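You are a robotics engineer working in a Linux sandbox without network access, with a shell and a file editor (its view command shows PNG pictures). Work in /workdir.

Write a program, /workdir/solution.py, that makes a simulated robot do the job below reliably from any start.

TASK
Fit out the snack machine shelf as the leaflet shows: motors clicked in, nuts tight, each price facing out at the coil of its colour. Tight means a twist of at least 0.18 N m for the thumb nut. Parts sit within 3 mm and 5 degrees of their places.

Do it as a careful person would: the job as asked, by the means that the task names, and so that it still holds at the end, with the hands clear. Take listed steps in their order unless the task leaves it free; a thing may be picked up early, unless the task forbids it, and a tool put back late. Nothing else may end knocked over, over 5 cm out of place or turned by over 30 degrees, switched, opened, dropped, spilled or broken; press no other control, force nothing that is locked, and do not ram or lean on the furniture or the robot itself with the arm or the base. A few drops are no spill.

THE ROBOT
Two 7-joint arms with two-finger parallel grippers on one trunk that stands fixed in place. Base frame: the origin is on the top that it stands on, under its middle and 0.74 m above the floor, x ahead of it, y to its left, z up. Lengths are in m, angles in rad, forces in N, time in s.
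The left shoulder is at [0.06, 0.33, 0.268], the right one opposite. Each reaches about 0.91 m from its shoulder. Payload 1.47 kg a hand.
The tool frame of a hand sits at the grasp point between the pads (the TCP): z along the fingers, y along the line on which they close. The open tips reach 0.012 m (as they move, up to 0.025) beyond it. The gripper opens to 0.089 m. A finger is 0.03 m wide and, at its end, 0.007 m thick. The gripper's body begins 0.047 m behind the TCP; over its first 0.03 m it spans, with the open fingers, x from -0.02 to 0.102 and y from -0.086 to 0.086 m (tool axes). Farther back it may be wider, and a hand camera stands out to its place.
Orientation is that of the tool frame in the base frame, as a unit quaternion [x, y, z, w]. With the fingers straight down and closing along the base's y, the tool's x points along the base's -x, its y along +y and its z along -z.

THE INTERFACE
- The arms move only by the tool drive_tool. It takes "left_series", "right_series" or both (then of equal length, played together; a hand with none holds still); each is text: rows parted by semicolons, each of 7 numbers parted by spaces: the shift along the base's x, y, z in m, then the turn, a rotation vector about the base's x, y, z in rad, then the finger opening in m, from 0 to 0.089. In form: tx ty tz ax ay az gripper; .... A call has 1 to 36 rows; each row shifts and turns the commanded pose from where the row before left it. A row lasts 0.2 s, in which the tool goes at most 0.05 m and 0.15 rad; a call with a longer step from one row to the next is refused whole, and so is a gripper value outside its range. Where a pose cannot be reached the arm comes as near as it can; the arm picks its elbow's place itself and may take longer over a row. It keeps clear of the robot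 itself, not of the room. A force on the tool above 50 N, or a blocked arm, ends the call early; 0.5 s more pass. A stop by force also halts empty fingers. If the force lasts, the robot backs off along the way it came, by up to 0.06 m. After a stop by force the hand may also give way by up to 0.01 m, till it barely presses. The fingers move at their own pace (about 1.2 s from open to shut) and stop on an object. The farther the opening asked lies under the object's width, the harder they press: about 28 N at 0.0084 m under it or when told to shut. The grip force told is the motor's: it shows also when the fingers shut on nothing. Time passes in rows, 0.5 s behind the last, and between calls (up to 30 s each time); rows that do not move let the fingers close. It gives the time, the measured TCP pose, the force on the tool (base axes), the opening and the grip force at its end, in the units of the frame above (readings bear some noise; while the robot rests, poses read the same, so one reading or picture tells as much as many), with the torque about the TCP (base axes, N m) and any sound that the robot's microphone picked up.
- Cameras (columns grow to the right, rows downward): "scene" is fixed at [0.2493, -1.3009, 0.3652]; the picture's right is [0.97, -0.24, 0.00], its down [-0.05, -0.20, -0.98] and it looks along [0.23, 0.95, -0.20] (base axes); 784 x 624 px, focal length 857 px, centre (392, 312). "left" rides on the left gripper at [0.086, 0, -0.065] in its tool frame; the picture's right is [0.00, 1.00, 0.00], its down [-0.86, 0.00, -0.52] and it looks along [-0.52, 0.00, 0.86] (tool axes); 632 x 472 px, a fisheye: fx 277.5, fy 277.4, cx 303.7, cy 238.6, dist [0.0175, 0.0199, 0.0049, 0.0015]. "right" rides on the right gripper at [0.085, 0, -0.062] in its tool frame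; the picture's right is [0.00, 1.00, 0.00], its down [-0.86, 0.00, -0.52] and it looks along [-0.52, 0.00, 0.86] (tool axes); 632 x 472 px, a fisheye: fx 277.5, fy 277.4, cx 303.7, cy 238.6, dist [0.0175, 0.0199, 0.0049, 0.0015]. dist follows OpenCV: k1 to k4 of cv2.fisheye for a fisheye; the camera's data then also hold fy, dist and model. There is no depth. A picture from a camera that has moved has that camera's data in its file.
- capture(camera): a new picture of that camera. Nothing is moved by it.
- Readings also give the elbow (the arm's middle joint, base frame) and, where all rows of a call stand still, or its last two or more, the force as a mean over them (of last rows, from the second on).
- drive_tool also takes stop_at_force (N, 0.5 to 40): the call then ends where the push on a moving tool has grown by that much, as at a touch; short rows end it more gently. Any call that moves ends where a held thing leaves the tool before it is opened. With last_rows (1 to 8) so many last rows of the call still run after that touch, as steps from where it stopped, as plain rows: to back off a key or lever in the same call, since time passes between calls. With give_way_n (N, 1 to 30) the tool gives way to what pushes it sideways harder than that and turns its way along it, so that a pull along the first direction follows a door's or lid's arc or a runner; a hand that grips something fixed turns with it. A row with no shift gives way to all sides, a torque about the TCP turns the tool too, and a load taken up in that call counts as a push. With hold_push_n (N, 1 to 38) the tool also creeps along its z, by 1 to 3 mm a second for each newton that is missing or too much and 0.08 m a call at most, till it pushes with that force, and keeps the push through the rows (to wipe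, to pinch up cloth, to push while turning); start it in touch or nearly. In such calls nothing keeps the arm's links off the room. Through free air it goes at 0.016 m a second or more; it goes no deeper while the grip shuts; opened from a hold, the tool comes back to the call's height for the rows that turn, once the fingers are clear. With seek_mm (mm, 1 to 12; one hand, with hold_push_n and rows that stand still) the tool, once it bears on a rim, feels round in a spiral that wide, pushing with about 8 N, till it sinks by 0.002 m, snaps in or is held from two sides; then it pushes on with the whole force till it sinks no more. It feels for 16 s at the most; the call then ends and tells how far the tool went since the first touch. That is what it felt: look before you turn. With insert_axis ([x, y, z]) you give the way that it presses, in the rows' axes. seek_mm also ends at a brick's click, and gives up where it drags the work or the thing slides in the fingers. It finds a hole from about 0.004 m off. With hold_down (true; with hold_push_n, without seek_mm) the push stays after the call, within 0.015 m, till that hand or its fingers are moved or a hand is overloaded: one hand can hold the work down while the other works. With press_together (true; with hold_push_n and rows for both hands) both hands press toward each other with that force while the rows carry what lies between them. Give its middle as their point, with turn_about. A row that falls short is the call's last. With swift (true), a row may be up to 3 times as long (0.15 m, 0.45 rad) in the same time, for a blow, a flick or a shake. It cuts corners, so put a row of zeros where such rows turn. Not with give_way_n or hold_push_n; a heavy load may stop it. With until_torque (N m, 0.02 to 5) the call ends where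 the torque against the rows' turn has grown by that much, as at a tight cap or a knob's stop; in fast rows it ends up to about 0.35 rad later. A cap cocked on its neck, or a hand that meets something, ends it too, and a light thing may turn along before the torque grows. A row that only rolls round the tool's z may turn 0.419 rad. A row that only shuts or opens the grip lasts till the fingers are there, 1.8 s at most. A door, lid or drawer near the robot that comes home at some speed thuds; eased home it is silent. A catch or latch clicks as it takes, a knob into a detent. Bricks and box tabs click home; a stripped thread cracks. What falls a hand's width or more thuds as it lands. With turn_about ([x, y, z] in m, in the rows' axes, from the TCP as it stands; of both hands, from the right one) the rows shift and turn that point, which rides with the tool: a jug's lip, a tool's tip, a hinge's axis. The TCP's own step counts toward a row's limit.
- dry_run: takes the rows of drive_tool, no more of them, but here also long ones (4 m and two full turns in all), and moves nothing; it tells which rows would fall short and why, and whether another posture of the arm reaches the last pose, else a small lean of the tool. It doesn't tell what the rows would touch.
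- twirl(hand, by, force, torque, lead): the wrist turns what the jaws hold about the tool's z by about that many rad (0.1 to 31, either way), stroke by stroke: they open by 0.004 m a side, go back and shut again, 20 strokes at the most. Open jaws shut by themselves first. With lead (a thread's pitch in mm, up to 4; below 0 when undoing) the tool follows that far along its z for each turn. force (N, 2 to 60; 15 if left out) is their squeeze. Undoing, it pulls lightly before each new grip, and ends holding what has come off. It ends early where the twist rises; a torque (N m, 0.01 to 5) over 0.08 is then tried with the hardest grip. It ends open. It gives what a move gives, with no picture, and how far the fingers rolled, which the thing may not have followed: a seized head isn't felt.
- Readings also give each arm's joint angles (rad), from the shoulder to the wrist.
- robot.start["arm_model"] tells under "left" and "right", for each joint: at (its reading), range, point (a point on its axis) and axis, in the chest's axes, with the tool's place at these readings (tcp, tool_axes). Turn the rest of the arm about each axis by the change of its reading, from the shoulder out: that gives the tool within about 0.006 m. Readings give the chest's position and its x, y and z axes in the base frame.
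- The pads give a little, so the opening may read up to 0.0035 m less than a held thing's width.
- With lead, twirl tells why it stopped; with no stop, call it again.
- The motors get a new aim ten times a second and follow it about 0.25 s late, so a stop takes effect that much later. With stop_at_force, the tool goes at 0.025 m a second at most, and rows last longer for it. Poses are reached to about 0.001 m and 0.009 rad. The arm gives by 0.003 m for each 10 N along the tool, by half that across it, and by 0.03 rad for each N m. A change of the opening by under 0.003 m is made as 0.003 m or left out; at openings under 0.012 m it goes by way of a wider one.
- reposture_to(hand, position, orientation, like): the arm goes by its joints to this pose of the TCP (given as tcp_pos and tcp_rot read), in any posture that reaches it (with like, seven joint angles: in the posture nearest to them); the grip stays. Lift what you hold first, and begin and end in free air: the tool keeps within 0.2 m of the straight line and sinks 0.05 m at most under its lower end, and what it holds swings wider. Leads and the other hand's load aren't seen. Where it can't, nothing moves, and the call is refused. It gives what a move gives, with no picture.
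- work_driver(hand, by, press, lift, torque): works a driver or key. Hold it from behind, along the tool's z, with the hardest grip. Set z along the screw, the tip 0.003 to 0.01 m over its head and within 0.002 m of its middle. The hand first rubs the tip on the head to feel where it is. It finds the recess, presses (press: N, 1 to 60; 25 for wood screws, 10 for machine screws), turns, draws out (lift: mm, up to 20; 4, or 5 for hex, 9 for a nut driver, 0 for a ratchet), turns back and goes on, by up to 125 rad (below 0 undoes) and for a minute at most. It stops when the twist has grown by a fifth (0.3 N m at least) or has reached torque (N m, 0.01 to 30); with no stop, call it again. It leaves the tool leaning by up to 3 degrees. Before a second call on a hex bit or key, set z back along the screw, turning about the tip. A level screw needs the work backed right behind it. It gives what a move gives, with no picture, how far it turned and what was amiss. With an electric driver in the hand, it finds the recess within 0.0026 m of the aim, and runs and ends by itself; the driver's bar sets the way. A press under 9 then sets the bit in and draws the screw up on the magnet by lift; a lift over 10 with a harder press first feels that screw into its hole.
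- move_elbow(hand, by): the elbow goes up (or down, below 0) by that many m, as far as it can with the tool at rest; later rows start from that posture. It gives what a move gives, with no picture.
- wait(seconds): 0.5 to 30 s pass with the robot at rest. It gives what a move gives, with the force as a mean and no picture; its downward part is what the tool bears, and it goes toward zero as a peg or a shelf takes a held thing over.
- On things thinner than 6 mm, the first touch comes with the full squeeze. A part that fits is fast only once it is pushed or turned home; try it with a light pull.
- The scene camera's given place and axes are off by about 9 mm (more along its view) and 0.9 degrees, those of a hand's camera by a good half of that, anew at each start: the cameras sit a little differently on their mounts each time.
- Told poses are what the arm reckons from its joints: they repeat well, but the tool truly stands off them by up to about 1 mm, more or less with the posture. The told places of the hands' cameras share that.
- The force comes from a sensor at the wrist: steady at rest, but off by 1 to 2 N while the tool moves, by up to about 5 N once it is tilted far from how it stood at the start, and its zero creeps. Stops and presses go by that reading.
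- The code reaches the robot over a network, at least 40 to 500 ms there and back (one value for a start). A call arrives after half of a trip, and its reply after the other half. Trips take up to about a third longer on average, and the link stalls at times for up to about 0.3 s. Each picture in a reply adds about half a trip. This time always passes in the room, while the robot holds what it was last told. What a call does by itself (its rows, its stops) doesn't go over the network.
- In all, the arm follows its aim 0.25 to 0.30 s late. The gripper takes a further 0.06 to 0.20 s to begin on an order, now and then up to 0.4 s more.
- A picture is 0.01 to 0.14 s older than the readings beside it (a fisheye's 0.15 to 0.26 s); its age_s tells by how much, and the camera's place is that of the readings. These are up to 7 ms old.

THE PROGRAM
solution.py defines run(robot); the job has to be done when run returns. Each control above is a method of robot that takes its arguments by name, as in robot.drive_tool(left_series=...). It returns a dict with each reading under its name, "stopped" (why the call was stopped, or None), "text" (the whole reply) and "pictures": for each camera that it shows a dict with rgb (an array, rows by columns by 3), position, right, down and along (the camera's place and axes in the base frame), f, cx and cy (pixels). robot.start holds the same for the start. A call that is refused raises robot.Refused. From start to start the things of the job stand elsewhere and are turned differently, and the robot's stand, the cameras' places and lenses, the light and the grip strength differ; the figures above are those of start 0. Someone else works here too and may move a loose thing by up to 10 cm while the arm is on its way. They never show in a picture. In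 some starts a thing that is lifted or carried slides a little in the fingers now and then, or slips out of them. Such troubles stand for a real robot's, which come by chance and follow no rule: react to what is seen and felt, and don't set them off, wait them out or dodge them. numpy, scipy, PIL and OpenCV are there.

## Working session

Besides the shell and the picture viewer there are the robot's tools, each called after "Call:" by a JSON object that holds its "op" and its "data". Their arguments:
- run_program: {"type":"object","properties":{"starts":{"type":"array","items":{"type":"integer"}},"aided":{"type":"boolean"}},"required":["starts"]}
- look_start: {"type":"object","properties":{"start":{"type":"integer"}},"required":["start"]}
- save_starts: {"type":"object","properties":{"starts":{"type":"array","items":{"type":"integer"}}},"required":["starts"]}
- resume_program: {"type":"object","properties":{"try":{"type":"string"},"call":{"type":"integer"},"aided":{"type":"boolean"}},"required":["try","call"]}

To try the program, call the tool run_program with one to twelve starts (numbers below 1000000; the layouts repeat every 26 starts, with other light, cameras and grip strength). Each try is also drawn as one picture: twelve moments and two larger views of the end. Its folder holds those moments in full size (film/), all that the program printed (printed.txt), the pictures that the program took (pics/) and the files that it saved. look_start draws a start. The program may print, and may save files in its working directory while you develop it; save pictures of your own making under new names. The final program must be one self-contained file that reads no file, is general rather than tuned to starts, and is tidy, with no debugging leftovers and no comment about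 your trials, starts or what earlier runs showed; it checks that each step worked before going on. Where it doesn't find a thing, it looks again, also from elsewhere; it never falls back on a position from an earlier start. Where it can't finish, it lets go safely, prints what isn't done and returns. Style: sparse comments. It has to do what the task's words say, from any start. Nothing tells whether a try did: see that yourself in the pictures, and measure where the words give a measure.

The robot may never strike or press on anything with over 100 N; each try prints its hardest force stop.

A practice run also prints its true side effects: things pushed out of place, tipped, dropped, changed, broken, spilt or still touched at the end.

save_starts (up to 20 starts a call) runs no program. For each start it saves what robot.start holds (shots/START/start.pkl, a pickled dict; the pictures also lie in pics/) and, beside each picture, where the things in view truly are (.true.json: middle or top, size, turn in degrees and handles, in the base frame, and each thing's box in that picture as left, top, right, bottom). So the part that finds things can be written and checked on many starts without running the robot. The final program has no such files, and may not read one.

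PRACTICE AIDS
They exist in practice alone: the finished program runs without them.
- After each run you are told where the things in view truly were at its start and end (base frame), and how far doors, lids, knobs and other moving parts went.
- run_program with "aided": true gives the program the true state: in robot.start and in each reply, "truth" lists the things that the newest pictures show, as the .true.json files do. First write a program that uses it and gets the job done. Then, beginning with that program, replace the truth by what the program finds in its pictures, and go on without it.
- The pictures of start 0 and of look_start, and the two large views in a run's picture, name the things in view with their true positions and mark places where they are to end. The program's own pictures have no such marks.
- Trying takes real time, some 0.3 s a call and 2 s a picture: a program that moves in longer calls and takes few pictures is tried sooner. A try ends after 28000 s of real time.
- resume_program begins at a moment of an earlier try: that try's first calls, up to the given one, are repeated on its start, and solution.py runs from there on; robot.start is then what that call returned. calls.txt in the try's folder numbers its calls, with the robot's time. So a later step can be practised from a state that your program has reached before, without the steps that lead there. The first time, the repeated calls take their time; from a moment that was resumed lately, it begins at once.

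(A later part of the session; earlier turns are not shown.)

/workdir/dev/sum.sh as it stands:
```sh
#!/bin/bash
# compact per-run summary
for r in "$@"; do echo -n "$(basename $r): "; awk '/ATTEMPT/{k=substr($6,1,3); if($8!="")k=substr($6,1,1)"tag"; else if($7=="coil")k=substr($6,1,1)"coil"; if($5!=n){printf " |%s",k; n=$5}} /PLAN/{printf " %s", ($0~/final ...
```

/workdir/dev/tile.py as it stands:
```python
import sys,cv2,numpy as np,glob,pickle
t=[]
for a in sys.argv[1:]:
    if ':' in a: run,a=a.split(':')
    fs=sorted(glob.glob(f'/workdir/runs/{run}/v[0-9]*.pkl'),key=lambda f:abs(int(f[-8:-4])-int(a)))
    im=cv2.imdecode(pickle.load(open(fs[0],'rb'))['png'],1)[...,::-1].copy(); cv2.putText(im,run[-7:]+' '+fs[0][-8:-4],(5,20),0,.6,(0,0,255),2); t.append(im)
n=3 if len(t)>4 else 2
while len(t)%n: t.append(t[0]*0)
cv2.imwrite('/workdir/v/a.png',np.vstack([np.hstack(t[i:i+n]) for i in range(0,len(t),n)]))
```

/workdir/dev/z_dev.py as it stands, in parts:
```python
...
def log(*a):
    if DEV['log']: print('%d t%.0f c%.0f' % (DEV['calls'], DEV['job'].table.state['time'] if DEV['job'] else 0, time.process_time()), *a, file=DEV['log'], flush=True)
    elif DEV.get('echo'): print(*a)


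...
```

Call:
{"op": "run_program", "data": {"starts": [52,54,58,63,65,66,68,69], "aided": true}}

```text
start 52: the program ran to its end; ended at 1434 s after 562 calls; force stops 0; side effects: none; picture: runs/025_start52/film.png
truly, at the start (base frame, m): snack machine shelf middle [0.407, -0.161, 0.039], turned -46.0 degrees; lane divider middle [0.158, 0.264, 0.036], turned -58.0 degrees; lane divider middle [0.181, 0.227, 0.036], turned -58.0 degrees; red snack coil middle [0.222, 0.017, 0.028], turned -45.0 degrees; red price tag middle [0.481, -0.397, 0.021], turned -47.0 degrees; yellow snack coil middle [0.158, 0.072, 0.028], turned -42.0 degrees; yellow price tag middle [0.401, -0.472, 0.021], turned -47.0 degrees; green snack coil middle [0.3, -0.023, 0.028], turned -46.0 degrees; green price tag middle [0.441, -0.435, 0.021], turned -47.0 degrees; motor cover middle [0.818, -0.274, 0.011], turned 171.0 degrees; coil motor middle [0.302, -0.483, 0.02], turned 77.0 degrees; coil motor middle [0.495, -0.295, 0.029], turned -35.0 degrees; coil motor middle [0.59, -0.254, 0.02], turned 28.0 degrees; thumb nut middle [0.594, -0.448, 0.008], turned -162.0 degrees; thumb nut middle [0.622, -0.387, 0.008], turned -25.0 degrees; leaflet middle [0.524, 0.09, 0.133], turned -48.0 degrees
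truly, at the end (base frame, m): snack machine shelf middle [0.407, -0.161, 0.039], turned -46.0 degrees; lane divider middle [0.418, -0.2, 0.034], turned -46.0 degrees; lane divider middle [0.368, -0.149, 0.034], turned -46.0 degrees; red snack coil middle [0.353, -0.112, 0.034], turned -46.0 degrees; red price tag middle [0.271, -0.192, 0.026], turned -46.0 degrees; yellow snack coil middle [0.404, -0.164, 0.034], turned -46.0 degrees; yellow price tag middle [0.321, -0.244, 0.026], turned -46.0 degrees; green snack coil middle [0.454, -0.216, 0.034], turned -46.0 degrees; green price tag middle [0.371, -0.296, 0.026], turned -46.0 degrees; motor cover middle [0.482, -0.09, 0.074], turned 134.0 degrees; coil motor middle [0.528, -0.145, 0.035], turned -46.0 degrees; coil motor middle [0.428, -0.041, 0.035], turned -46.0 degrees; coil motor middle [0.478, -0.093, 0.035], turned -46.0 degrees; thumb nut middle [0.506, -0.116, 0.075], turned -158.0 degrees; thumb nut middle [0.456, -0.064, 0.075], turned -23.0 degrees; price tag holder middle [0.441, -0.435, 0.008], turned -47.0 degrees
motor: stopped in row 8 (right hand): the held thing left the tool; the commanded pose is now the measured one
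yellow coil: stopped in row 14 (left hand): the held thing left the tool; the commanded pose is now the measured one
All parts are fitted.

start 54: the program ran to its end; ended at 2783 s after 1327 calls; force stops 0; side effects: none; picture: runs/025_start54/film.png
truly, at the start (base frame, m): snack machine shelf middle [0.388, -0.215, 0.039], turned -96.0 degrees; lane divider middle [0.491, 0.297, 0.036], turned -104.0 degrees; lane divider middle [0.48, 0.254, 0.036], turned -104.0 degrees; red snack coil middle [0.402, 0.06, 0.028], turned -88.0 degrees; red price tag middle [0.385, -0.521, 0.021], turned -113.0 degrees; yellow snack coil middle [0.455, 0.153, 0.028], turned -81.0 degrees; yellow price tag middle [0.283, -0.478, 0.021], turned -113.0 degrees; green snack coil middle [0.329, -0.03, 0.028], turned -94.0 degrees; green price tag middle [0.334, -0.5, 0.021], turned -113.0 degrees; motor cover middle [0.492, -0.573, 0.011], turned 110.0 degrees; coil motor middle [0.181, -0.442, 0.02], turned 167.0 degrees; coil motor middle [0.302, -0.4, 0.029], turned -76.0 degrees; coil motor middle [0.534, -0.4, 0.02], turned -68.0 degrees; thumb nut middle [0.277, -0.653, 0.008], turned -128.0 degrees; thumb nut middle [0.322, -0.597, 0.008], turned 56.0 degrees; leaflet middle [0.654, -0.137, 0.133], turned -94.0 degrees
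truly, at the end (base frame, m): snack machine shelf middle [0.388, -0.215, 0.039], turned -96.0 degrees; lane divider middle [0.365, -0.249, 0.034], turned -96.0 degrees; lane divider middle [0.373, -0.176, 0.034], turned -96.0 degrees; red snack coil middle [0.391, -0.142, 0.034], turned -96.0 degrees; red price tag middle [0.385, -0.521, 0.021], turned -113.0 degrees; yellow snack coil middle [0.383, -0.214, 0.034], turned -96.0 degrees; yellow price tag middle [0.283, -0.478, 0.021], turned -113.0 degrees; green snack coil middle [0.376, -0.285, 0.034], turned -96.0 degrees; green price tag middle [0.334, -0.5, 0.021], turned -113.0 degrees; motor cover middle [0.491, -0.226, 0.075], turned 84.0 degrees; coil motor middle [0.479, -0.297, 0.035], turned -96.0 degrees; coil motor middle [0.494, -0.153, 0.035], turned -96.0 degrees; coil motor middle [0.486, -0.225, 0.035], turned -96.0 degrees; thumb nut middle [0.494, -0.19, 0.075], turned 24.0 degrees; thumb nut middle [0.441, -0.194, 0.06], turned 30.0 degrees; divider rack middle [0.486, 0.276, 0.011], turned -104.0 degrees
motor: the grasp missed
motor: the grasp missed
thumb nut: the nut does not get tight
thumb nut: cannot find the thumb nut
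thumb nut: cannot find the thumb nut
thumb nut: cannot find the thumb nut
thumb nut: cannot find the thumb nut
thumb nut: no way to take it
thumb nut: cannot find the thumb nut
thumb nut: cannot find the thumb nut
thumb nut: cannot find the thumb nut
thumb nut: cannot find the thumb nut
thumb nut: no way to take it
thumb nut: cannot find the thumb nut
thumb nut: cannot find the thumb nut
thumb nut: no way to take it
thumb nut: no way to take it
thumb nut: cannot find the thumb nut
thumb nut: cannot find the thumb nut
thumb nut: cannot find the thumb nut
thumb nut: cannot find the thumb nut
Stopped: the thumb nut cannot be fitted
Not done: thumb nut, red price tag, yellow price tag, green price tag

start 58: the program ran to its end; ended at 1345 s after 530 calls; force stops 0; side effects: none; picture: runs/025_start58/film.png
truly, at the start (base frame, m): snack machine shelf middle [0.431, -0.143, 0.039], turned 139.0 degrees; lane divider middle [0.109, 0.214, 0.036], turned -49.0 degrees; lane divider middle [0.137, 0.181, 0.036], turned -49.0 degrees; red snack coil middle [0.222, 0.017, 0.028], turned -45.0 degrees; red price tag middle [0.654, -0.383, 0.021], turned -60.0 degrees; yellow snack coil middle [0.165, 0.08, 0.028], turned -49.0 degrees; yellow price tag middle [0.559, -0.438, 0.021], turned -60.0 degrees; green snack coil middle [0.313, -0.015, 0.028], turned -51.0 degrees; green price tag middle [0.607, -0.41, 0.021], turned -60.0 degrees; motor cover middle [0.702, -0.238, 0.011], turned -41.0 degrees; coil motor middle [0.354, -0.349, 0.02], turned 99.0 degrees; coil motor middle [0.478, -0.368, 0.02], turned 138.0 degrees; coil motor middle [0.608, -0.262, 0.02], turned -167.0 degrees; thumb nut middle [0.457, -0.449, 0.008], turned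 -94.0 degrees; thumb nut middle [0.779, -0.4, 0.008], turned 130.0 degrees; leaflet middle [0.618, 0.052, 0.133], turned -45.0 degrees
truly, at the end (base frame, m): snack machine shelf middle [0.431, -0.144, 0.039], turned 139.0 degrees; lane divider middle [0.416, -0.106, 0.034], turned 139.0 degrees; lane divider middle [0.47, -0.153, 0.034], turned 138.0 degrees; red snack coil middle [0.489, -0.187, 0.034], turned 138.0 degrees; red price tag middle [0.565, -0.101, 0.026], turned 139.0 degrees; yellow snack coil middle [0.435, -0.14, 0.034], turned 139.0 degrees; yellow price tag middle [0.511, -0.054, 0.026], turned 138.0 degrees; green snack coil middle [0.38, -0.092, 0.034], turned 139.0 degrees; green price tag middle [0.456, -0.007, 0.026], turned 139.0 degrees; motor cover middle [0.362, -0.22, 0.074], turned -41.0 degrees; coil motor middle [0.42, -0.265, 0.035], turned 139.0 degrees; coil motor middle [0.366, -0.217, 0.035], turned 139.0 degrees; coil motor middle [0.312, -0.17, 0.035], turned 140.0 degrees; thumb nut middle [0.39, -0.244, 0.075], turned -94.0 degrees; thumb nut middle [0.336, -0.196, 0.075], turned 69.0 degrees; leaflet middle [0.618, 0.052, 0.133], turned -45.0 degrees
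motor: something has moved
All parts are fitted.

start 63: the program ran to its end; ended at 1376 s after 519 calls; force stops 0; side effects: none; picture: runs/025_start63/film.png
truly, at the start (base frame, m): snack machine shelf middle [0.437, -0.142, 0.039], turned -46.0 degrees; lane divider middle [0.085, 0.182, 0.036], turned -40.0 degrees; lane divider middle [0.119, 0.154, 0.036], turned -40.0 degrees; red snack coil middle [0.238, 0.035, 0.028], turned -47.0 degrees; red price tag middle [0.625, -0.34, 0.021], turned -38.0 degrees; yellow snack coil middle [0.171, 0.089, 0.028], turned -51.0 degrees; yellow price tag middle [0.557, -0.426, 0.021], turned -38.0 degrees; green snack coil middle [0.217, -0.112, 0.028], turned -38.0 degrees; green price tag middle [0.591, -0.383, 0.021], turned -38.0 degrees; motor cover middle [0.742, -0.252, 0.011], turned -142.0 degrees; coil motor middle [0.359, -0.453, 0.02], turned -42.0 degrees; coil motor middle [0.454, -0.384, 0.02], turned -54.0 degrees; coil motor middle [0.572, -0.281, 0.02], turned 139.0 degrees; thumb nut middle [0.472, -0.508, 0.008], turned -51.0 degrees; thumb nut middle [0.659, -0.459, 0.008], turned 38.0 degrees; leaflet middle [0.614, 0.02, 0.133], turned -45.0 degrees
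truly, at the end (base frame, m): snack machine shelf middle [0.437, -0.142, 0.039], turned -46.0 degrees; lane divider middle [0.448, -0.182, 0.034], turned -46.0 degrees; lane divider middle [0.398, -0.13, 0.034], turned -46.0 degrees; red snack coil middle [0.383, -0.093, 0.034], turned -46.0 degrees; red price tag middle [0.3, -0.173, 0.026], turned -46.0 degrees; yellow snack coil middle [0.434, -0.146, 0.034], turned -46.0 degrees; yellow price tag middle [0.35, -0.225, 0.026], turned -46.0 degrees; green snack coil middle [0.483, -0.197, 0.034], turned -46.0 degrees; green price tag middle [0.399, -0.277, 0.026], turned -46.0 degrees; motor cover middle [0.511, -0.072, 0.074], turned -46.0 degrees; coil motor middle [0.557, -0.126, 0.035], turned -46.0 degrees; coil motor middle [0.508, -0.074, 0.035], turned -46.0 degrees; coil motor middle [0.458, -0.022, 0.035], turned -46.0 degrees; thumb nut middle [0.535, -0.098, 0.075], turned -19.0 degrees; thumb nut middle [0.485, -0.046, 0.075], turned 29.0 degrees; price tag holder middle [0.591, -0.383, 0.008], turned -38.0 degrees
All parts are fitted.

start 65: the program ran to its end; ended at 1918 s after 712 calls; force stops 0; side effects: none; picture: runs/025_start65/film.png
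truly, at the start (base frame, m): snack machine shelf middle [0.323, -0.088, 0.039], turned -44.0 degrees; lane divider middle [-0.089, 0.177, 0.036], turned -11.0 degrees; lane divider middle [-0.046, 0.168, 0.036], turned -11.0 degrees; red snack coil middle [0.151, 0.087, 0.028], turned -45.0 degrees; red price tag middle [0.542, -0.291, 0.021], turned -62.0 degrees; yellow snack coil middle [0.107, 0.165, 0.028], turned -51.0 degrees; yellow price tag middle [0.445, -0.343, 0.021], turned -62.0 degrees; green snack coil middle [0.189, 0.01, 0.028], turned -47.0 degrees; green price tag middle [0.494, -0.317, 0.021], turned -62.0 degrees; motor cover middle [0.693, -0.219, 0.011], turned 78.0 degrees; coil motor middle [0.317, -0.392, 0.02], turned -135.0 degrees; coil motor middle [0.364, -0.283, 0.02], turned -129.0 degrees; coil motor middle [0.505, -0.143, 0.02], turned 145.0 degrees; thumb nut middle [0.313, -0.484, 0.008], turned 36.0 degrees; thumb nut middle [0.602, -0.431, 0.008], turned 136.0 degrees; price tag holder middle [0.494, -0.317, 0.008], turned -62.0 degrees
truly, at the end (base frame, m): snack machine shelf middle [0.323, -0.088, 0.039], turned -44.0 degrees; lane divider middle [0.336, -0.126, 0.034], turned -44.0 degrees; lane divider middle [0.284, -0.076, 0.034], turned -44.0 degrees; red snack coil middle [0.267, -0.042, 0.034], turned -44.0 degrees; red price tag middle [0.188, -0.124, 0.026], turned -44.0 degrees; yellow snack coil middle [0.32, -0.091, 0.034], turned -44.0 degrees; yellow price tag middle [0.24, -0.174, 0.026], turned -44.0 degrees; green snack coil middle [0.371, -0.141, 0.034], turned -44.0 degrees; green price tag middle [0.291, -0.224, 0.026], turned -44.0 degrees; motor cover middle [0.395, -0.015, 0.074], turned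 136.0 degrees; coil motor middle [0.443, -0.067, 0.035], turned -44.0 degrees; coil motor middle [0.391, -0.017, 0.036], turned -44.0 degrees; coil motor middle [0.34, 0.033, 0.035], turned -44.0 degrees; thumb nut middle [0.368, 0.01, 0.075], turned 144.0 degrees; thumb nut middle [0.42, -0.04, 0.075], turned -142.0 degrees; price tag holder middle [0.493, -0.317, 0.008], turned -64.0 degrees
red coil: stopped in row 3 (left hand): the held thing left the tool; the commanded pose is now the measured one
yellow coil: stopped in row 5 (left hand): the held thing left the tool; the commanded pose is now the measured one
green coil: stopped in row 4 (right hand): the held thing left the tool; the commanded pose is now the measured one
All parts are fitted.

start 66: the program ran to its end; ended at 1486 s after 595 calls; force stops 0; side effects: none; picture: runs/025_start66/film.png
truly, at the start (base frame, m): snack machine shelf middle [0.403, -0.163, 0.039], turned -45.0 degrees; lane divider middle [0.066, 0.184, 0.036], turned -70.0 degrees; lane divider middle [0.081, 0.143, 0.036], turned -70.0 degrees; red snack coil middle [0.222, 0.017, 0.028], turned -45.0 degrees; red price tag middle [0.551, -0.426, 0.021], turned -36.0 degrees; yellow snack coil middle [0.183, 0.1, 0.028], turned -38.0 degrees; yellow price tag middle [0.487, -0.515, 0.021], turned -36.0 degrees; green snack coil middle [0.285, -0.033, 0.028], turned -42.0 degrees; green price tag middle [0.519, -0.471, 0.021], turned -36.0 degrees; motor cover middle [0.741, -0.208, 0.011], turned 51.0 degrees; coil motor middle [0.27, -0.406, 0.02], turned 107.0 degrees; coil motor middle [0.458, -0.401, 0.02], turned 135.0 degrees; coil motor middle [0.591, -0.237, 0.02], turned 22.0 degrees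; thumb nut middle [0.628, -0.461, 0.008], turned -48.0 degrees; thumb nut middle [0.589, -0.363, 0.008], turned 146.0 degrees; leaflet middle [0.6, 0.04, 0.133], turned -39.0 degrees
truly, at the end (base frame, m): snack machine shelf middle [0.401, -0.163, 0.039], turned -44.0 degrees; lane divider middle [0.414, -0.202, 0.034], turned -44.0 degrees; lane divider middle [0.363, -0.152, 0.034], turned -44.0 degrees; red snack coil middle [0.347, -0.117, 0.034], turned -44.0 degrees; red price tag middle [0.266, -0.198, 0.026], turned -44.0 degrees; yellow snack coil middle [0.398, -0.167, 0.034], turned -44.0 degrees; yellow price tag middle [0.317, -0.249, 0.026], turned -45.0 degrees; green snack coil middle [0.449, -0.217, 0.034], turned -45.0 degrees; green price tag middle [0.369, -0.3, 0.026], turned -44.0 degrees; motor cover middle [0.474, -0.091, 0.074], turned 136.0 degrees; coil motor middle [0.522, -0.144, 0.035], turned -44.0 degrees; coil motor middle [0.471, -0.093, 0.035], turned -44.0 degrees; coil motor middle [0.419, -0.043, 0.035], turned -44.0 degrees; thumb nut middle [0.499, -0.116, 0.075], turned 12.0 degrees; thumb nut middle [0.447, -0.065, 0.075], turned 162.0 degrees; price tag holder middle [0.518, -0.472, 0.008], turned -37.0 degrees
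divider: no clear way
thumb nut: it is not in its seat
All parts are fitted.

start 68: the program ran to its end; ended at 1528 s after 575 calls; force stops 0; side effects: none; picture: runs/025_start68/film.png
truly, at the start (base frame, m): snack machine shelf middle [0.43, -0.138, 0.039], turned -43.0 degrees; lane divider middle [0.072, 0.206, 0.036], turned -44.0 degrees; lane divider middle [0.104, 0.175, 0.036], turned -44.0 degrees; red snack coil middle [0.29, 0.094, 0.028], turned 138.0 degrees; red price tag middle [0.573, -0.43, 0.021], turned -52.0 degrees; yellow snack coil middle [0.174, 0.118, 0.028], turned -38.0 degrees; yellow price tag middle [0.486, -0.497, 0.021], turned -52.0 degrees; green snack coil middle [0.221, -0.101, 0.028], turned -49.0 degrees; green price tag middle [0.53, -0.464, 0.021], turned -52.0 degrees; motor cover middle [0.763, -0.29, 0.011], turned 173.0 degrees; coil motor middle [0.296, -0.36, 0.02], turned 18.0 degrees; coil motor middle [0.452, -0.37, 0.02], turned -12.0 degrees; coil motor middle [0.57, -0.252, 0.02], turned -149.0 degrees; thumb nut middle [0.512, -0.6, 0.008], turned -107.0 degrees; thumb nut middle [0.753, -0.467, 0.008], turned 62.0 degrees; leaflet middle [0.63, 0.043, 0.133], turned -46.0 degrees
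truly, at the end (base frame, m): snack machine shelf middle [0.43, -0.138, 0.039], turned -43.0 degrees; lane divider middle [0.443, -0.177, 0.034], turned -43.0 degrees; lane divider middle [0.39, -0.128, 0.034], turned -43.0 degrees; red snack coil middle [0.375, -0.094, 0.034], turned -42.0 degrees; red price tag middle [0.295, -0.176, 0.026], turned -43.0 degrees; yellow snack coil middle [0.426, -0.141, 0.034], turned -43.0 degrees; yellow price tag middle [0.348, -0.225, 0.026], turned -43.0 degrees; green snack coil middle [0.478, -0.191, 0.034], turned -43.0 degrees; green price tag middle [0.401, -0.275, 0.026], turned -43.0 degrees; motor cover middle [0.5, -0.064, 0.074], turned 137.0 degrees; coil motor middle [0.549, -0.115, 0.035], turned -43.0 degrees; coil motor middle [0.497, -0.066, 0.035], turned -43.0 degrees; coil motor middle [0.444, -0.017, 0.035], turned -43.0 degrees; thumb nut middle [0.525, -0.088, 0.075], turned -65.0 degrees; thumb nut middle [0.473, -0.039, 0.075], turned 71.0 degrees; price tag holder middle [0.53, -0.463, 0.008], turned -52.0 degrees
divider: no clear way
divider: no clear way
divider: no clear way
divider: no clear way
cover: the grasp missed
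All parts are fitted.

start 69: the program ran to its end; ended at 1542 s after 595 calls; force stops 0; side effects: none; picture: runs/025_start69/film.png
truly, at the start (base frame, m): snack machine shelf middle [0.383, -0.186, 0.039], turned 141.0 degrees; lane divider middle [0.07, 0.197, 0.036], turned -65.0 degrees; lane divider middle [0.088, 0.157, 0.036], turned -65.0 degrees; red snack coil middle [0.278, 0.113, 0.028], turned 142.0 degrees; red price tag middle [0.603, -0.34, 0.021], turned -42.0 degrees; yellow snack coil middle [0.129, -0.058, 0.028], turned -44.0 degrees; yellow price tag middle [0.529, -0.421, 0.021], turned -42.0 degrees; green snack coil middle [0.288, -0.04, 0.028], turned -44.0 degrees; green price tag middle [0.566, -0.381, 0.021], turned -42.0 degrees; motor cover middle [0.769, -0.283, 0.011], turned 44.0 degrees; coil motor middle [0.441, -0.438, 0.02], turned -118.0 degrees; coil motor middle [0.481, -0.365, 0.029], turned -46.0 degrees; coil motor middle [0.527, -0.32, 0.02], turned -43.0 degrees; thumb nut middle [0.602, -0.51, 0.008], turned 10.0 degrees; thumb nut middle [0.807, -0.423, 0.008], turned 53.0 degrees; leaflet middle [0.598, 0.005, 0.133], turned -53.0 degrees
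truly, at the end (base frame, m): snack machine shelf middle [0.382, -0.187, 0.039], turned 141.0 degrees; lane divider middle [0.423, -0.194, 0.034], turned 141.0 degrees; lane divider middle [0.367, -0.149, 0.034], turned 141.0 degrees; red snack coil middle [0.443, -0.229, 0.034], turned 141.0 degrees; red price tag middle [0.514, -0.138, 0.026], turned 142.0 degrees; yellow snack coil middle [0.386, -0.183, 0.034], turned 142.0 degrees; yellow price tag middle [0.458, -0.093, 0.026], turned 142.0 degrees; green snack coil middle [0.33, -0.139, 0.034], turned 141.0 degrees; green price tag middle [0.401, -0.048, 0.026], turned 142.0 degrees; motor cover middle [0.318, -0.267, 0.074], turned 141.0 degrees; coil motor middle [0.265, -0.219, 0.035], turned 141.0 degrees; coil motor middle [0.377, -0.309, 0.035], turned 142.0 degrees; coil motor middle [0.321, -0.264, 0.035], turned 141.0 degrees; thumb nut middle [0.347, -0.289, 0.075], turned 27.0 degrees; thumb nut middle [0.291, -0.244, 0.075], turned 5.0 degrees; leaflet middle [0.598, 0.005, 0.133], turned -53.0 degrees
divider: the arm fell short
divider: no clear way
motor: something has moved
motor: the arm fell short
thumb nut: something has moved
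All parts are fitted.
```

```bash
cd /workdir && dev/sum.sh runs/025_* | cut -c1-1100
```

```text
025_start52:  |div Fi |div Fi |mot F |mot r [bring:the measured one@161] r F |mot r F |rcoil Fi |ycoil F [bring:the measured one@290] r r Fi |gcoil Fi |cov Fi |thu Fi |thu F 2.9 Si |rtag Fi |ytag Fi |gtag Fi END t1434 c155 226
025_start54:  |div Fi |div Fi |mot F 8.2 k |mot r [take:the grasp missed@162] r [take:the grasp missed@184] r F 7.9 k |mot r S S |rcoil Fi |ycoil Fi |gcoil Fi |cov Fi |thu F 2.8 S [tighten:not get tight@438] [find_lost:the thumb nut@488] [find_lost:the thumb nut@543] [find_lost:the thumb nut@589] [find_lost:the thumb nut@653] Fi |thu [plan:to take it@717] [find_lost:the thumb nut@758] [find_lost:the thumb nut@813] [find_lost:the thumb nut@867] [find_lost:the thumb nut@920] [plan:to take it@956] [find_lost:the thumb nut@1010] [find_lost:the thumb nut@1067] [plan:to take it@1095] [plan:to take it@1109] [find_lost:the thumb nut@1151] [find_lost:the thumb nut@1212] [find_lost:the thumb nut@1262] [find_lost:the thumb nut@1326] END t2783 c760 273
025_start58:  |div Fii |div F 20.0 Si |mot r F |mot r F |mot r [size_up:something has moved@251] r F 6.6 k |rcoil Fi |ycoil Fi |gcoil Fi |cov Fi |thu Fi |thu Fi |rtag Fii |ytag Fi |gtag Fi END t1344 c147 227
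025_start63:  |div Fi |div Fi |mot r F |mot r F |mot r F |rcoil Fi |ycoil Fi |gcoil Fi |cov Fi |thu F 3.1 S 3.3 ki |thu F 3.1 S 4.2 ki |rtag Fi |ytag Fi |gtag Fi END t1376 c135 227
025_start65:  |div Fi |div Fi |mot r S |mot r S 19.2 k S 16.2 k S 16.7 k |mot r S |rcoil F [take:the measured one@333] Fi |ycoil F [bring:the measured one@375] r r Fi |gcoil F [bring:the measured one@465] Fi |cov Fi |thu F 2.4 S 2.8 kii |thu F 2.7 S 4.6 kii |rtag Fi |ytag F 2.6 Sii |gtag Fi END t1918 c177 223
025_start66:  |div Fi |div F [bring:no clear way@131] Fi |mot r F 6.0 k |mot r F |mot r F |rcoil Fi |ycoil Fi |gcoil Fi |cov F 12.2i |thu F 2.6 S 3.9 kiii [verify:in its seat@445] F |thu F 3.6 S 3.4 ki |rtag F 11.9 Sii |ytag Fi |gtag Fi END t1486 c156 231
025_start68:  |div F 3.8 Si |div F [bring:no clear way@133] [bring:no clear way@134] [bring:no clear way@135] [bring:no clear way@136] Fi |mot r S |mot r F |mot r F 6.1 k 9.8 k |rcoil Fi |ycoil Fi |gcoil Fi |cov F [take:the grasp missed@410] Fi |thu Fi |thu Fi |rtag Fii |ytag Fi |gtag Fi END t1528 c165 229
025_start69:  |div F [bring:arm fell short@84] Fi |div F [bring:no clear way@140] Fi |mot F |mot r [size_up:something has moved@207] r F |mot r [bring:arm fell short@268] r F 7.4 k |rcoil Fi |ycoil Fi |gcoil Fi |cov Fi |thu Fi |thu r [size_up:something has moved@450] r F 2.9 Si |rtag Fi |ytag Fi |gtag Fi END t1542 c182 223
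```

```bash
cd /workdir && awk '$1>=408 && $1<=445' runs/025_start54/log.txt | grep -v "snap \(left\|right\)" | cut -c1-330 | sed 's/stopped in row \([0-9]*\) ([a-z]* hand): the force.*/STOP\1/' | grep -v "repos"
```

```text
410 t807 c153   . drive r 2r  [322.2, -596.7, 115.1] F [-0.1, -0.5, 0.6] op 50.4   
412 t809 c153 refit True thumb nut [0.0, -0.0, -0.0] [-0.3 -0.2  0. ] ERR [-0.0, -0.0, -0.0] yaw-31 tilt 0/0
413 t809 c153   . drive r 1r  [321.9, -596.5, 114.9] F [-0.3, -0.3, 0.5] op 44.4   
414 t810 c153   . drive r 16r {'stop_at_force': 5} [321.6, -596.7, 53.4] F [-0.8, -0.7, 0.4] op 44.4   
415 t814 c153   . drive r 14r {'stop_at_force': 5} [320.9, -597.2, 29.4] F [-0.5, -0.3, 0.1] op 44.4   
416 t818 c153   . drive r 1r  [320.9, -597.2, 29.3] F [-0.4, -0.4, 0.5] op 26.0   
417 t819 c153   . drive r 3r {'stop_at_force': 14} [320.8, -596.9, 41.7] F [-0.6, -0.3, 0.1] op 26.0   
418 t820 c153   . drive r 20r  [492.3, -189.8, 124.1] F [-0.3, -0.3, 0.2] op 26.0   
420 t826 c153 gauge_load  [-0.1 -0.1 -0.1] [0.0, 0.0, -0.0] ERR [-1.0, -1.0, -0.0] yaw-31 tilt 0/0
420 t826 c153 gauge_shelf 0.63 [0.0, 0.7, 0.0] r[-0.0, -0.0, 0.0] view [ 0.  -0.1  0.1]
421 t826 c153   . drive r 1r  [493.2, -190.8, 129.9] F [-0.5, -0.6, 0.2] op 26.0   
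422 t827 c153   . drive r 5r {'stop_at_force': 3} [493.4, -191.2, 114.2] F [-0.4, -0.3, 0.3] op 26.0   
423 t829 c153   . drive r 8r {'stop_at_force': 3} [493.8, -190.4, 105.1] F [-0.6, -0.4, 0.4] op 26.0  STOP7
423 t831 c153 lower short 2.8 off [-0.2  0.3  2.8]
424 t831 c153   . drive r 3r  [493.3, -190.6, 130.7] F [-0.4, -0.1, -0.1] op 26.0   
427 t838 c154   . drive l 2r  [395.3, -93.0, 252.7] F [1.3, -0.6, -0.6] op 88.8   
432 t845 c156   . drive l 2r  [285.2, 200.2, 329.6] F [0.2, 0.0, 0.1] op 88.8   
434 t848 c156 gauge_load SIDE [-1.1 -0.1  1. ] [0.0, -0.3, -0.0] ERR [0.0, -2.0, -1.0] yaw-31 tilt 0/0
434 t848 c156 gauge_shelf 0.68 [-0.1, 0.0, 0.0] r[-0.0, -0.0, 0.1] view [-0.  -0.   0.1]
435 t848 c156   . drive r 1r  [493.8, -188.9, 131.4] F [-0.4, 0.0, 0.1] op 26.0   
436 t849 c156   . drive r 5r {'stop_at_force': 3} [492.8, -188.7, 115.2] F [-0.2, -0.3, 0.0] op 26.0   
437 t850 c156   . drive r 8r {'stop_at_force': 3} [494.3, -189.5, 105.6] F [-0.4, -0.2, 0.7] op 26.0  STOP7
437 t852 c156 lower short 2.2 off [0.1 0.8 2.2]
438 t852 c156   . twirl r 1r  [494.3, -189.1, 102.8] F [-0.3, -0.2, 0.4] op 0.0  the grip shut on nothing fingers rolled: 3.84|strokes: 2|stopped: the grip shut on nothing
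438 t874 c156 SNAG in tighten the nut does not get tight
438 t874 c156 ATTEMPT 9 thumb nut
439 t876 c156 LOSE thumb nut
440 t876 c156   . drive r 1r  [494.3, -189.1, 102.7] F [-0.3, -0.3, 0.3] op 44.4   
441 t877 c156   . drive r 7r  [493.7, -190.2, 187.7] F [-0.4, -0.6, 0.1] op 44.4   
442 t879 c156   . drive r 1r  [493.7, -190.2, 187.6] F [-0.4, -0.4, 0.3] op 50.4   
444 t882 c157   . drive r 2r  [484.5, -188.2, 168.0] F [-0.2, -0.2, 0.2] op 88.8   
```

```bash
cd /workdir && for r in 025_start52 025_start63 025_start65 025_start66 025_start69 025_start58 025_start68; do echo == $r; awk '/ATTEMPT 9 /{p=1} /ATTEMPT 11 /{p=0} p' $r/log.txt runs/$r/log.txt 2>/dev/null | grep -E "lower short|gauge_load|seek_mm|twirl|inspect" | sed 's/ t[0-9]* c[0-9]*//; s/{.*}//; s/\(twirl.*op [0-9.]*\).*torque asked.*/\1 TIGHT/' | cut -c1-135 | grep -v "twirl.*op [0-9.]* .*" ; done | head -90
```

```text
== 025_start52
== 025_start63
== 025_start65
== 025_start66
== 025_start69
== 025_start58
== 025_start68
```

```bash
cd /workdir && cat > dev/nuts.sh <<'EOF'
#!/bin/bash
for r in "$@"; do echo == $r; awk '/ATTEMPT 9 /{p=1} /ATTEMPT 11 /{p=0} p' $r/log.txt | grep -E "PLAN|refit|lower short|gauge_load|gauge_shelf|seek_mm|twirl|inspect" | awk '
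/PLAN/{printf "\n%s %s%s:",$1,$9,$10} /refit/{printf " pickERR%s%s%s",$(NF-5),$(NF-4),$(NF-3)} /gauge_load/{s=$0; sub(/.*gauge_load/,"",s); sub(/\] .*ERR/,"] E",s); sub(/yaw.*/,"",s); gsub(/ +/," ",s); printf " load%s",s} /lower short/{s=$0; sub(/.*short/,"",s); printf " SHORT%s",s} /seek_mm/{printf " seek"} /twirl/{printf " tw(z%s%s)",$10,($0~/torque asked/)?"T":""}  END{print ""}'; done
EOF
chmod +x dev/nuts.sh; dev/nuts.sh runs/025_start{52,58,63,65,66,68,69} | cut -c1-420
```

```text
== runs/025_start52

419 rightg11: pickERR[1.0,-0.0,-0.0] load [-0.1 -0.1 -0.1] E [0.0, -0.0, -0.0]  SHORT -0.2 off [ 0.1 -0.6 -0.2] tw(z100.0]) tw(z99.7]) tw(z99.2]) tw(z98.2]) tw(z98.5]T)
449 rightg11: pickERR[0.0,-1.0,-0.0] load [-0.1 -0. -0.1] E [1.0, -0.0, 0.0]  SHORT 2.9 off [-0.4  0.3  2.9] load SIDE [-0.3 -0.1 -0.6] E [1.0, -0.0, 1.0]  SHORT 0.6 off [-0.4  0.1  0.6] tw(z102.4]) tw(z97.1]) tw(z99.0]) tw(z97.1]) tw(z104.1]T)
== runs/025_start58

386 rightg21: pickERR[0.0,-0.0,-0.0] load [-0. -0.2 -0. ] E [-0.0, -0.0, -0.0]  SHORT -0.1 off [ 0.7 -0.3 -0.1] tw(z100.3]) tw(z98.6]) tw(z99.4]) tw(z98.4]) tw(z99.1]T)
416 rightg40: pickERR[-0.0,-1.0,-0.0] load [-0. 0. -0.] E [0.0, -1.0, 0.0]  SHORT 1.2 off [-0.2  0.   1.2] tw(z104.7]) tw(z98.9]) tw(z99.4]) tw(z99.6]) tw(z100.0]T)
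== runs/025_start63

355 rightg10: pickERR[0.0,1.0,-0.0] load [-0.1 0.1 -0.1] E [1.0, 0.0, 0.0]  SHORT 3.1 off [0.1 0.5 3.1] load SIDE [-0.3 -0.2 -0.7] E [0.0, -0.0, 1.0]  SHORT 3.3 off [0.3 0.2 3.3] seek tw(z101.8]) tw(z98.3]) tw(z98.9]) tw(z99.6]) tw(z99.9]T)
400 rightg0: pickERR[0.0,0.0,-0.0] load [-0. 0. -0.] E [-1.0, 1.0, 0.0]  SHORT 3.1 off [-0.2  1.   3.1] load SIDE [-0.2 -0.1 -1.7] E [-0.0, 1.0, 1.0]  SHORT 4.2 off [ 0.2 -0.1  4.2] seek tw(z100.8]) tw(z107.4]) tw(z104.5]) tw(z98.5]) tw(z100.0]T)
== runs/025_start65

517 rightg40: pickERR[1.0,0.0,-0.0] load [-0.2 0.2 -0.2] E [-1.0, 1.0, -0.0]  SHORT 2.4 off [-0.1 -0.4  2.4] load SIDE [-0.2 -0.1 -0.2] E [-1.0, 1.0, 0.0]  SHORT 2.8 off [ 0.1 -0.   2.8] seek tw(z99.9]) tw(z98.9]) tw(z98.0]) tw(z98.2]) tw(z99.2]T)
571 rightg41: pickERR[0.0,1.0,-0.0] load [-0. -0.2 -0. ] E [-0.0, 0.0, -0.0]  SHORT 2.7 off [-0.4  0.1  2.7] load SIDE [-0.1 0.2 -1.5] E [-0.0, 0.0, 2.0]  SHORT 4.6 off [ 0.1 -0.5  4.6] seek tw(z101.7]) tw(z99.5]) tw(z99.4]) tw(z99.6]) tw(z99.1]T)
== runs/025_start66

391 rightg0: pickERR[-0.0,1.0,-0.0] load [-0. 0. -0.] E [-0.0, 1.0, -0.0]  SHORT 2.6 off [-0.  -0.1  2.6] load SIDE [-0.1 0. -1.6] E [-1.0, 1.0, 2.0]  SHORT 3.9 off [0.1 0.  3.9] seek tw(z100.0]) tw(z98.9]) tw(z97.9]) tw(z99.3]) tw(z98.8]T)
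445 rightg20: pickERR[0.0,-0.0,-1.0] tw(z94.9]T)
457 rightg50: pickERR[-0.0,0.0,-0.0] load [-0.2 -0. -0.2] E [-0.0, 1.0, -0.0]  SHORT 3.6 off [ 0.3 -0.3  3.6] load SIDE [-0.2 -0.1 -0.2] E [0.0, 0.0, 0.0]  SHORT 3.4 off [-1.  -1.2  3.4] seek tw(z102.3]) tw(z98.3]) tw(z97.6]) tw(z101.6]) tw(z101.9]T)
== runs/025_start68

438 rightg1: pickERR[-1.0,0.0,-0.0] load [ 0. -0.1 0. ] E [-0.0, -0.0, 0.0]  SHORT 0.6 off [-0.   0.6  0.6] tw(z101.9]) tw(z98.2]) tw(z98.8]) tw(z98.6]) tw(z99.4]T)
468 rightg0: pickERR[-1.0,0.0,-0.0] load [-0.2 0. -0.2] E [-1.0, -0.0, 0.0]  SHORT 0.4 off [-0.1  0.3  0.4] tw(z101.0]) tw(z99.8]) tw(z99.6]) tw(z97.7]) tw(z99.0]T)
== runs/025_start69

414 rightg0: pickERR[-1.0,-1.0,-0.0] load [-0. -0. -0.] E [-0.0, -1.0, 1.0]  SHORT 0.9 off [ 0.2 -0.2  0.9] tw(z102.3]) tw(z99.8]) tw(z99.5]) tw(z97.7]) tw(z98.9]T)
444 rightg59: pickERR[1.0,-3.0,0.0]
456 rightg12: pickERR[-2.0,-0.0,-0.0] load [0.2 0. 0.1] E [1.0, -1.0, 0.0]  SHORT 0.7 off [-0.4 -0.   0.7]
475 rightg31: pickERR[-2.0,-1.0,0.0] load [-0.2 -0.1 -0.1] E [0.0, -0.0, 1.0]  SHORT 2.9 off [-0.1 -0.1  2.9] load SIDE [-0. -0.1 -0. ] E [0.0, -0.0, 1.0]  SHORT 1.1 off [-0.  -0.4  1.1] tw(z102.0]) tw(z106.8]) tw(z101.4]) tw(z105.0]) tw(z103.1]T)
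```

```bash
cd /workdir && grep -h "seek_mm" runs/025_start{63,65,66}/log.txt | grep "seek_mm': 4" | cut -c1-260 | tail -7; grep -E "search thumb" runs/025_start54/log.txt | awk '$1>440' | cut -c1-140 | head -24; python3 dev/tile.py 025_start54:446 451 457 462 2>&1 | tail -1; ls runs/025_start54/v04[4-9]*
```

```text
254 t606 c109   . drive r 5r {'hold_push_n': 10, 'seek_mm': 4} [397.4, -7.7, 86.5] F [-0.8, -0.6, 0.7] op 25.4  stopped in row 5 (right hand): it sank and bears again, or is held from two sides; the commanded pose is now t stopped in row 5 (right hand): it san
273 t651 c111   . drive r 5r {'hold_push_n': 10, 'seek_mm': 4} [399.3, -10.5, 79.6] F [-0.8, -0.9, 3.5] op 24.6  stopped in row 5 (right hand): it sank and bears again, or is held from two sides; the commanded pose is now t stopped in row 5 (right hand): it sa
552 t1265 c162   . drive r 5r {'hold_push_n': 10, 'seek_mm': 4} [368.7, 10.5, 102.1] F [-0.9, 0.3, 1.2] op 24.6  stopped in row 5 (right hand): it sank and bears again, or is held from two sides; the commanded pose is now t stopped in row 5 (right hand): it sa
601 t1531 c166   . drive r 5r {'hold_push_n': 10, 'seek_mm': 4} [419.5, -38.9, 101.9] F [-1.2, 0.0, 0.6] op 26.1  stopped in row 5 (right hand): it sank and bears again, or is held from two sides; the commanded pose is now t stopped in row 5 (right hand): it s
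211 t431 c100   . drive r 5r {'hold_push_n': 10, 'seek_mm': 4} [424.5, -35.6, 77.2] F [0.9, -0.8, 9.1] op 24.0   : [[1.0, 0.0, 0.0001], [0.0, 1.0, 0.0], [-0.0001, 0.0, 1.0]]
420 t846 c140   . drive r 5r {'hold_push_n': 10, 'seek_mm': 4} [446.8, -64.9, 102.1] F [-1.5, -2.6, 11.6] op 25.6   : [[1.0, 0.0, 0.0002], [0.0, 1.0, 0.0], [-0.0002, 0.0, 1.0]]
490 t1139 c147   . drive r 5r {'hold_push_n': 10, 'seek_mm': 4} [499.0, -115.6, 102.3] F [0.7, 0.3, 1.5] op 24.0  stopped in row 5 (right hand): it sank and bears again, or is held from two sides; the commanded pose is now t stopped in row 5 (right hand): it s
446 t885 c157 search thumb nut m194 l6 e0.46 c0.70 x104 TILTED ERR [76.0, -25.0, -14.0] yaw-51 tilt 68/0
451 t892 c158 search thumb nut m376 l5 e0.28 c0.77 x189 TILTED ERR [75.0, -46.0, -34.0] yaw62 tilt 25/0
456 t900 c160 search thumb nut m507 l17 e0.33 c0.79 x477 TILTED ERR [73.0, -35.0, -32.0] yaw124 tilt 139/0
460 t905 c161 search thumb nut m684 l54 e0.28 c0.79 x398 TILTED ERR [72.0, -43.0, -37.0] yaw-93 tilt 45/0
464 t910 c163 search thumb nut m756 l35 e0.31 c0.75 x450 TILTED ERR [73.0, -42.0, -33.0] yaw-94 tilt 30/0
470 t921 c165 search thumb nut m870 l19 e0.26 c0.73 x506 TILTED ERR [77.0, -41.0, -35.0] yaw-65 tilt 27/0
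478 t934 c168 search thumb nut m912 l27 e0.34 c0.72 x535 TILTED ERR [76.0, -42.0, -35.0] yaw-74 tilt 9/0
483 t942 c171 search thumb nut m1071 l49 e0.32 c0.71 x646 TILTED ERR [76.0, -41.0, -34.0] yaw-86 tilt 6/0
488 t951 c174 search thumb nut m1146 l33 e0.27 c0.77 x1063 TILTED ERR [74.0, -36.0, -36.0] yaw144 tilt 117/0
488 t951 c175 search thumb nut m1144 l55 e0.29 c0.72 x1126 TILTED ERR [75.0, -35.0, -32.0] yaw62 tilt 134/0
493 t963 c178 search thumb nut m1078 l90 e0.25 c0.71 x1117 TILTED ERR [74.0, -35.0, -36.0] yaw66 tilt 118/0
498 t971 c182 search thumb nut m1040 l46 e0.29 c0.61 x795 TILTED ERR [76.0, -36.0, -35.0] yaw86 tilt 57/0
503 t981 c184 search thumb nut m1064 l45 e0.25 c0.63 x761 TILTED ERR [77.0, -34.0, -38.0] yaw-57 tilt 42/0
508 t990 c187 search thumb nut m1061 l17 e0.28 c0.62 x1265 TILTED ERR [74.0, -35.0, -37.0] yaw83 tilt 119/0
513 t999 c191 search thumb nut m1095 l15 e0.24 c0.65 x1469 TILTED ERR [77.0, -41.0, -37.0] yaw-85 tilt 148/0
518 t1009 c195 search thumb nut m1118 l22 e0.27 c0.62 x1488 TILTED ERR [75.0, -39.0, -36.0] yaw55 tilt 105/0
530 t1032 c201 search thumb nut m1118 l22 e0.27 c0.62 x1488 TILTED ERR [75.0, -39.0, -36.0] yaw55 tilt 105/0
538 t1049 c205 search thumb nut m1112 l93 e0.25 c0.62 x1448 TILTED ERR [74.0, -39.0, -38.0] yaw70 tilt 120/0
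543 t1059 c210 search thumb nut m1102 l13 e0.29 c0.55 x1031 TILTED ERR [76.0, -42.0, -35.0] yaw-72 tilt 49/0
543 t1059 c212 search thumb nut m1122 l10 e0.27 c0.65 x1457 TILTED ERR [77.0, -41.0, -39.0] yaw-40 tilt 140/0
550 t1074 c217 search thumb nut m969 l50 e0.30 c0.58 x1295 TILTED ERR [77.0, -47.0, -36.0] yaw146 tilt 126/0
557 t1089 c221 search thumb nut m976 l1 e0.24 c0.58 x881 TILTED ERR [76.0, -39.0, -38.0] yaw101 tilt 54/0
561 t1097 c226 search thumb nut m1095 l90 e0.30 c0.63 x783 TILTED ERR [78.0, -40.0, -38.0] yaw48 tilt 61/0
565 t1106 c230 search thumb nut m959 l5 e0.32 c0.50 x1466 TILTED ERR [77.0, -35.0, -33.0] yaw75 tilt 120/0
runs/025_start54/v0446.pkl
runs/025_start54/v0451.pkl
runs/025_start54/v0456.pkl
runs/025_start54/v0460.pkl
runs/025_start54/v0464.pkl
runs/025_start54/v0470.pkl
runs/025_start54/v0478.pkl
runs/025_start54/v0483.pkl
runs/025_start54/v0488.pkl
runs/025_start54/v0493.pkl
runs/025_start54/v0498.pkl
```

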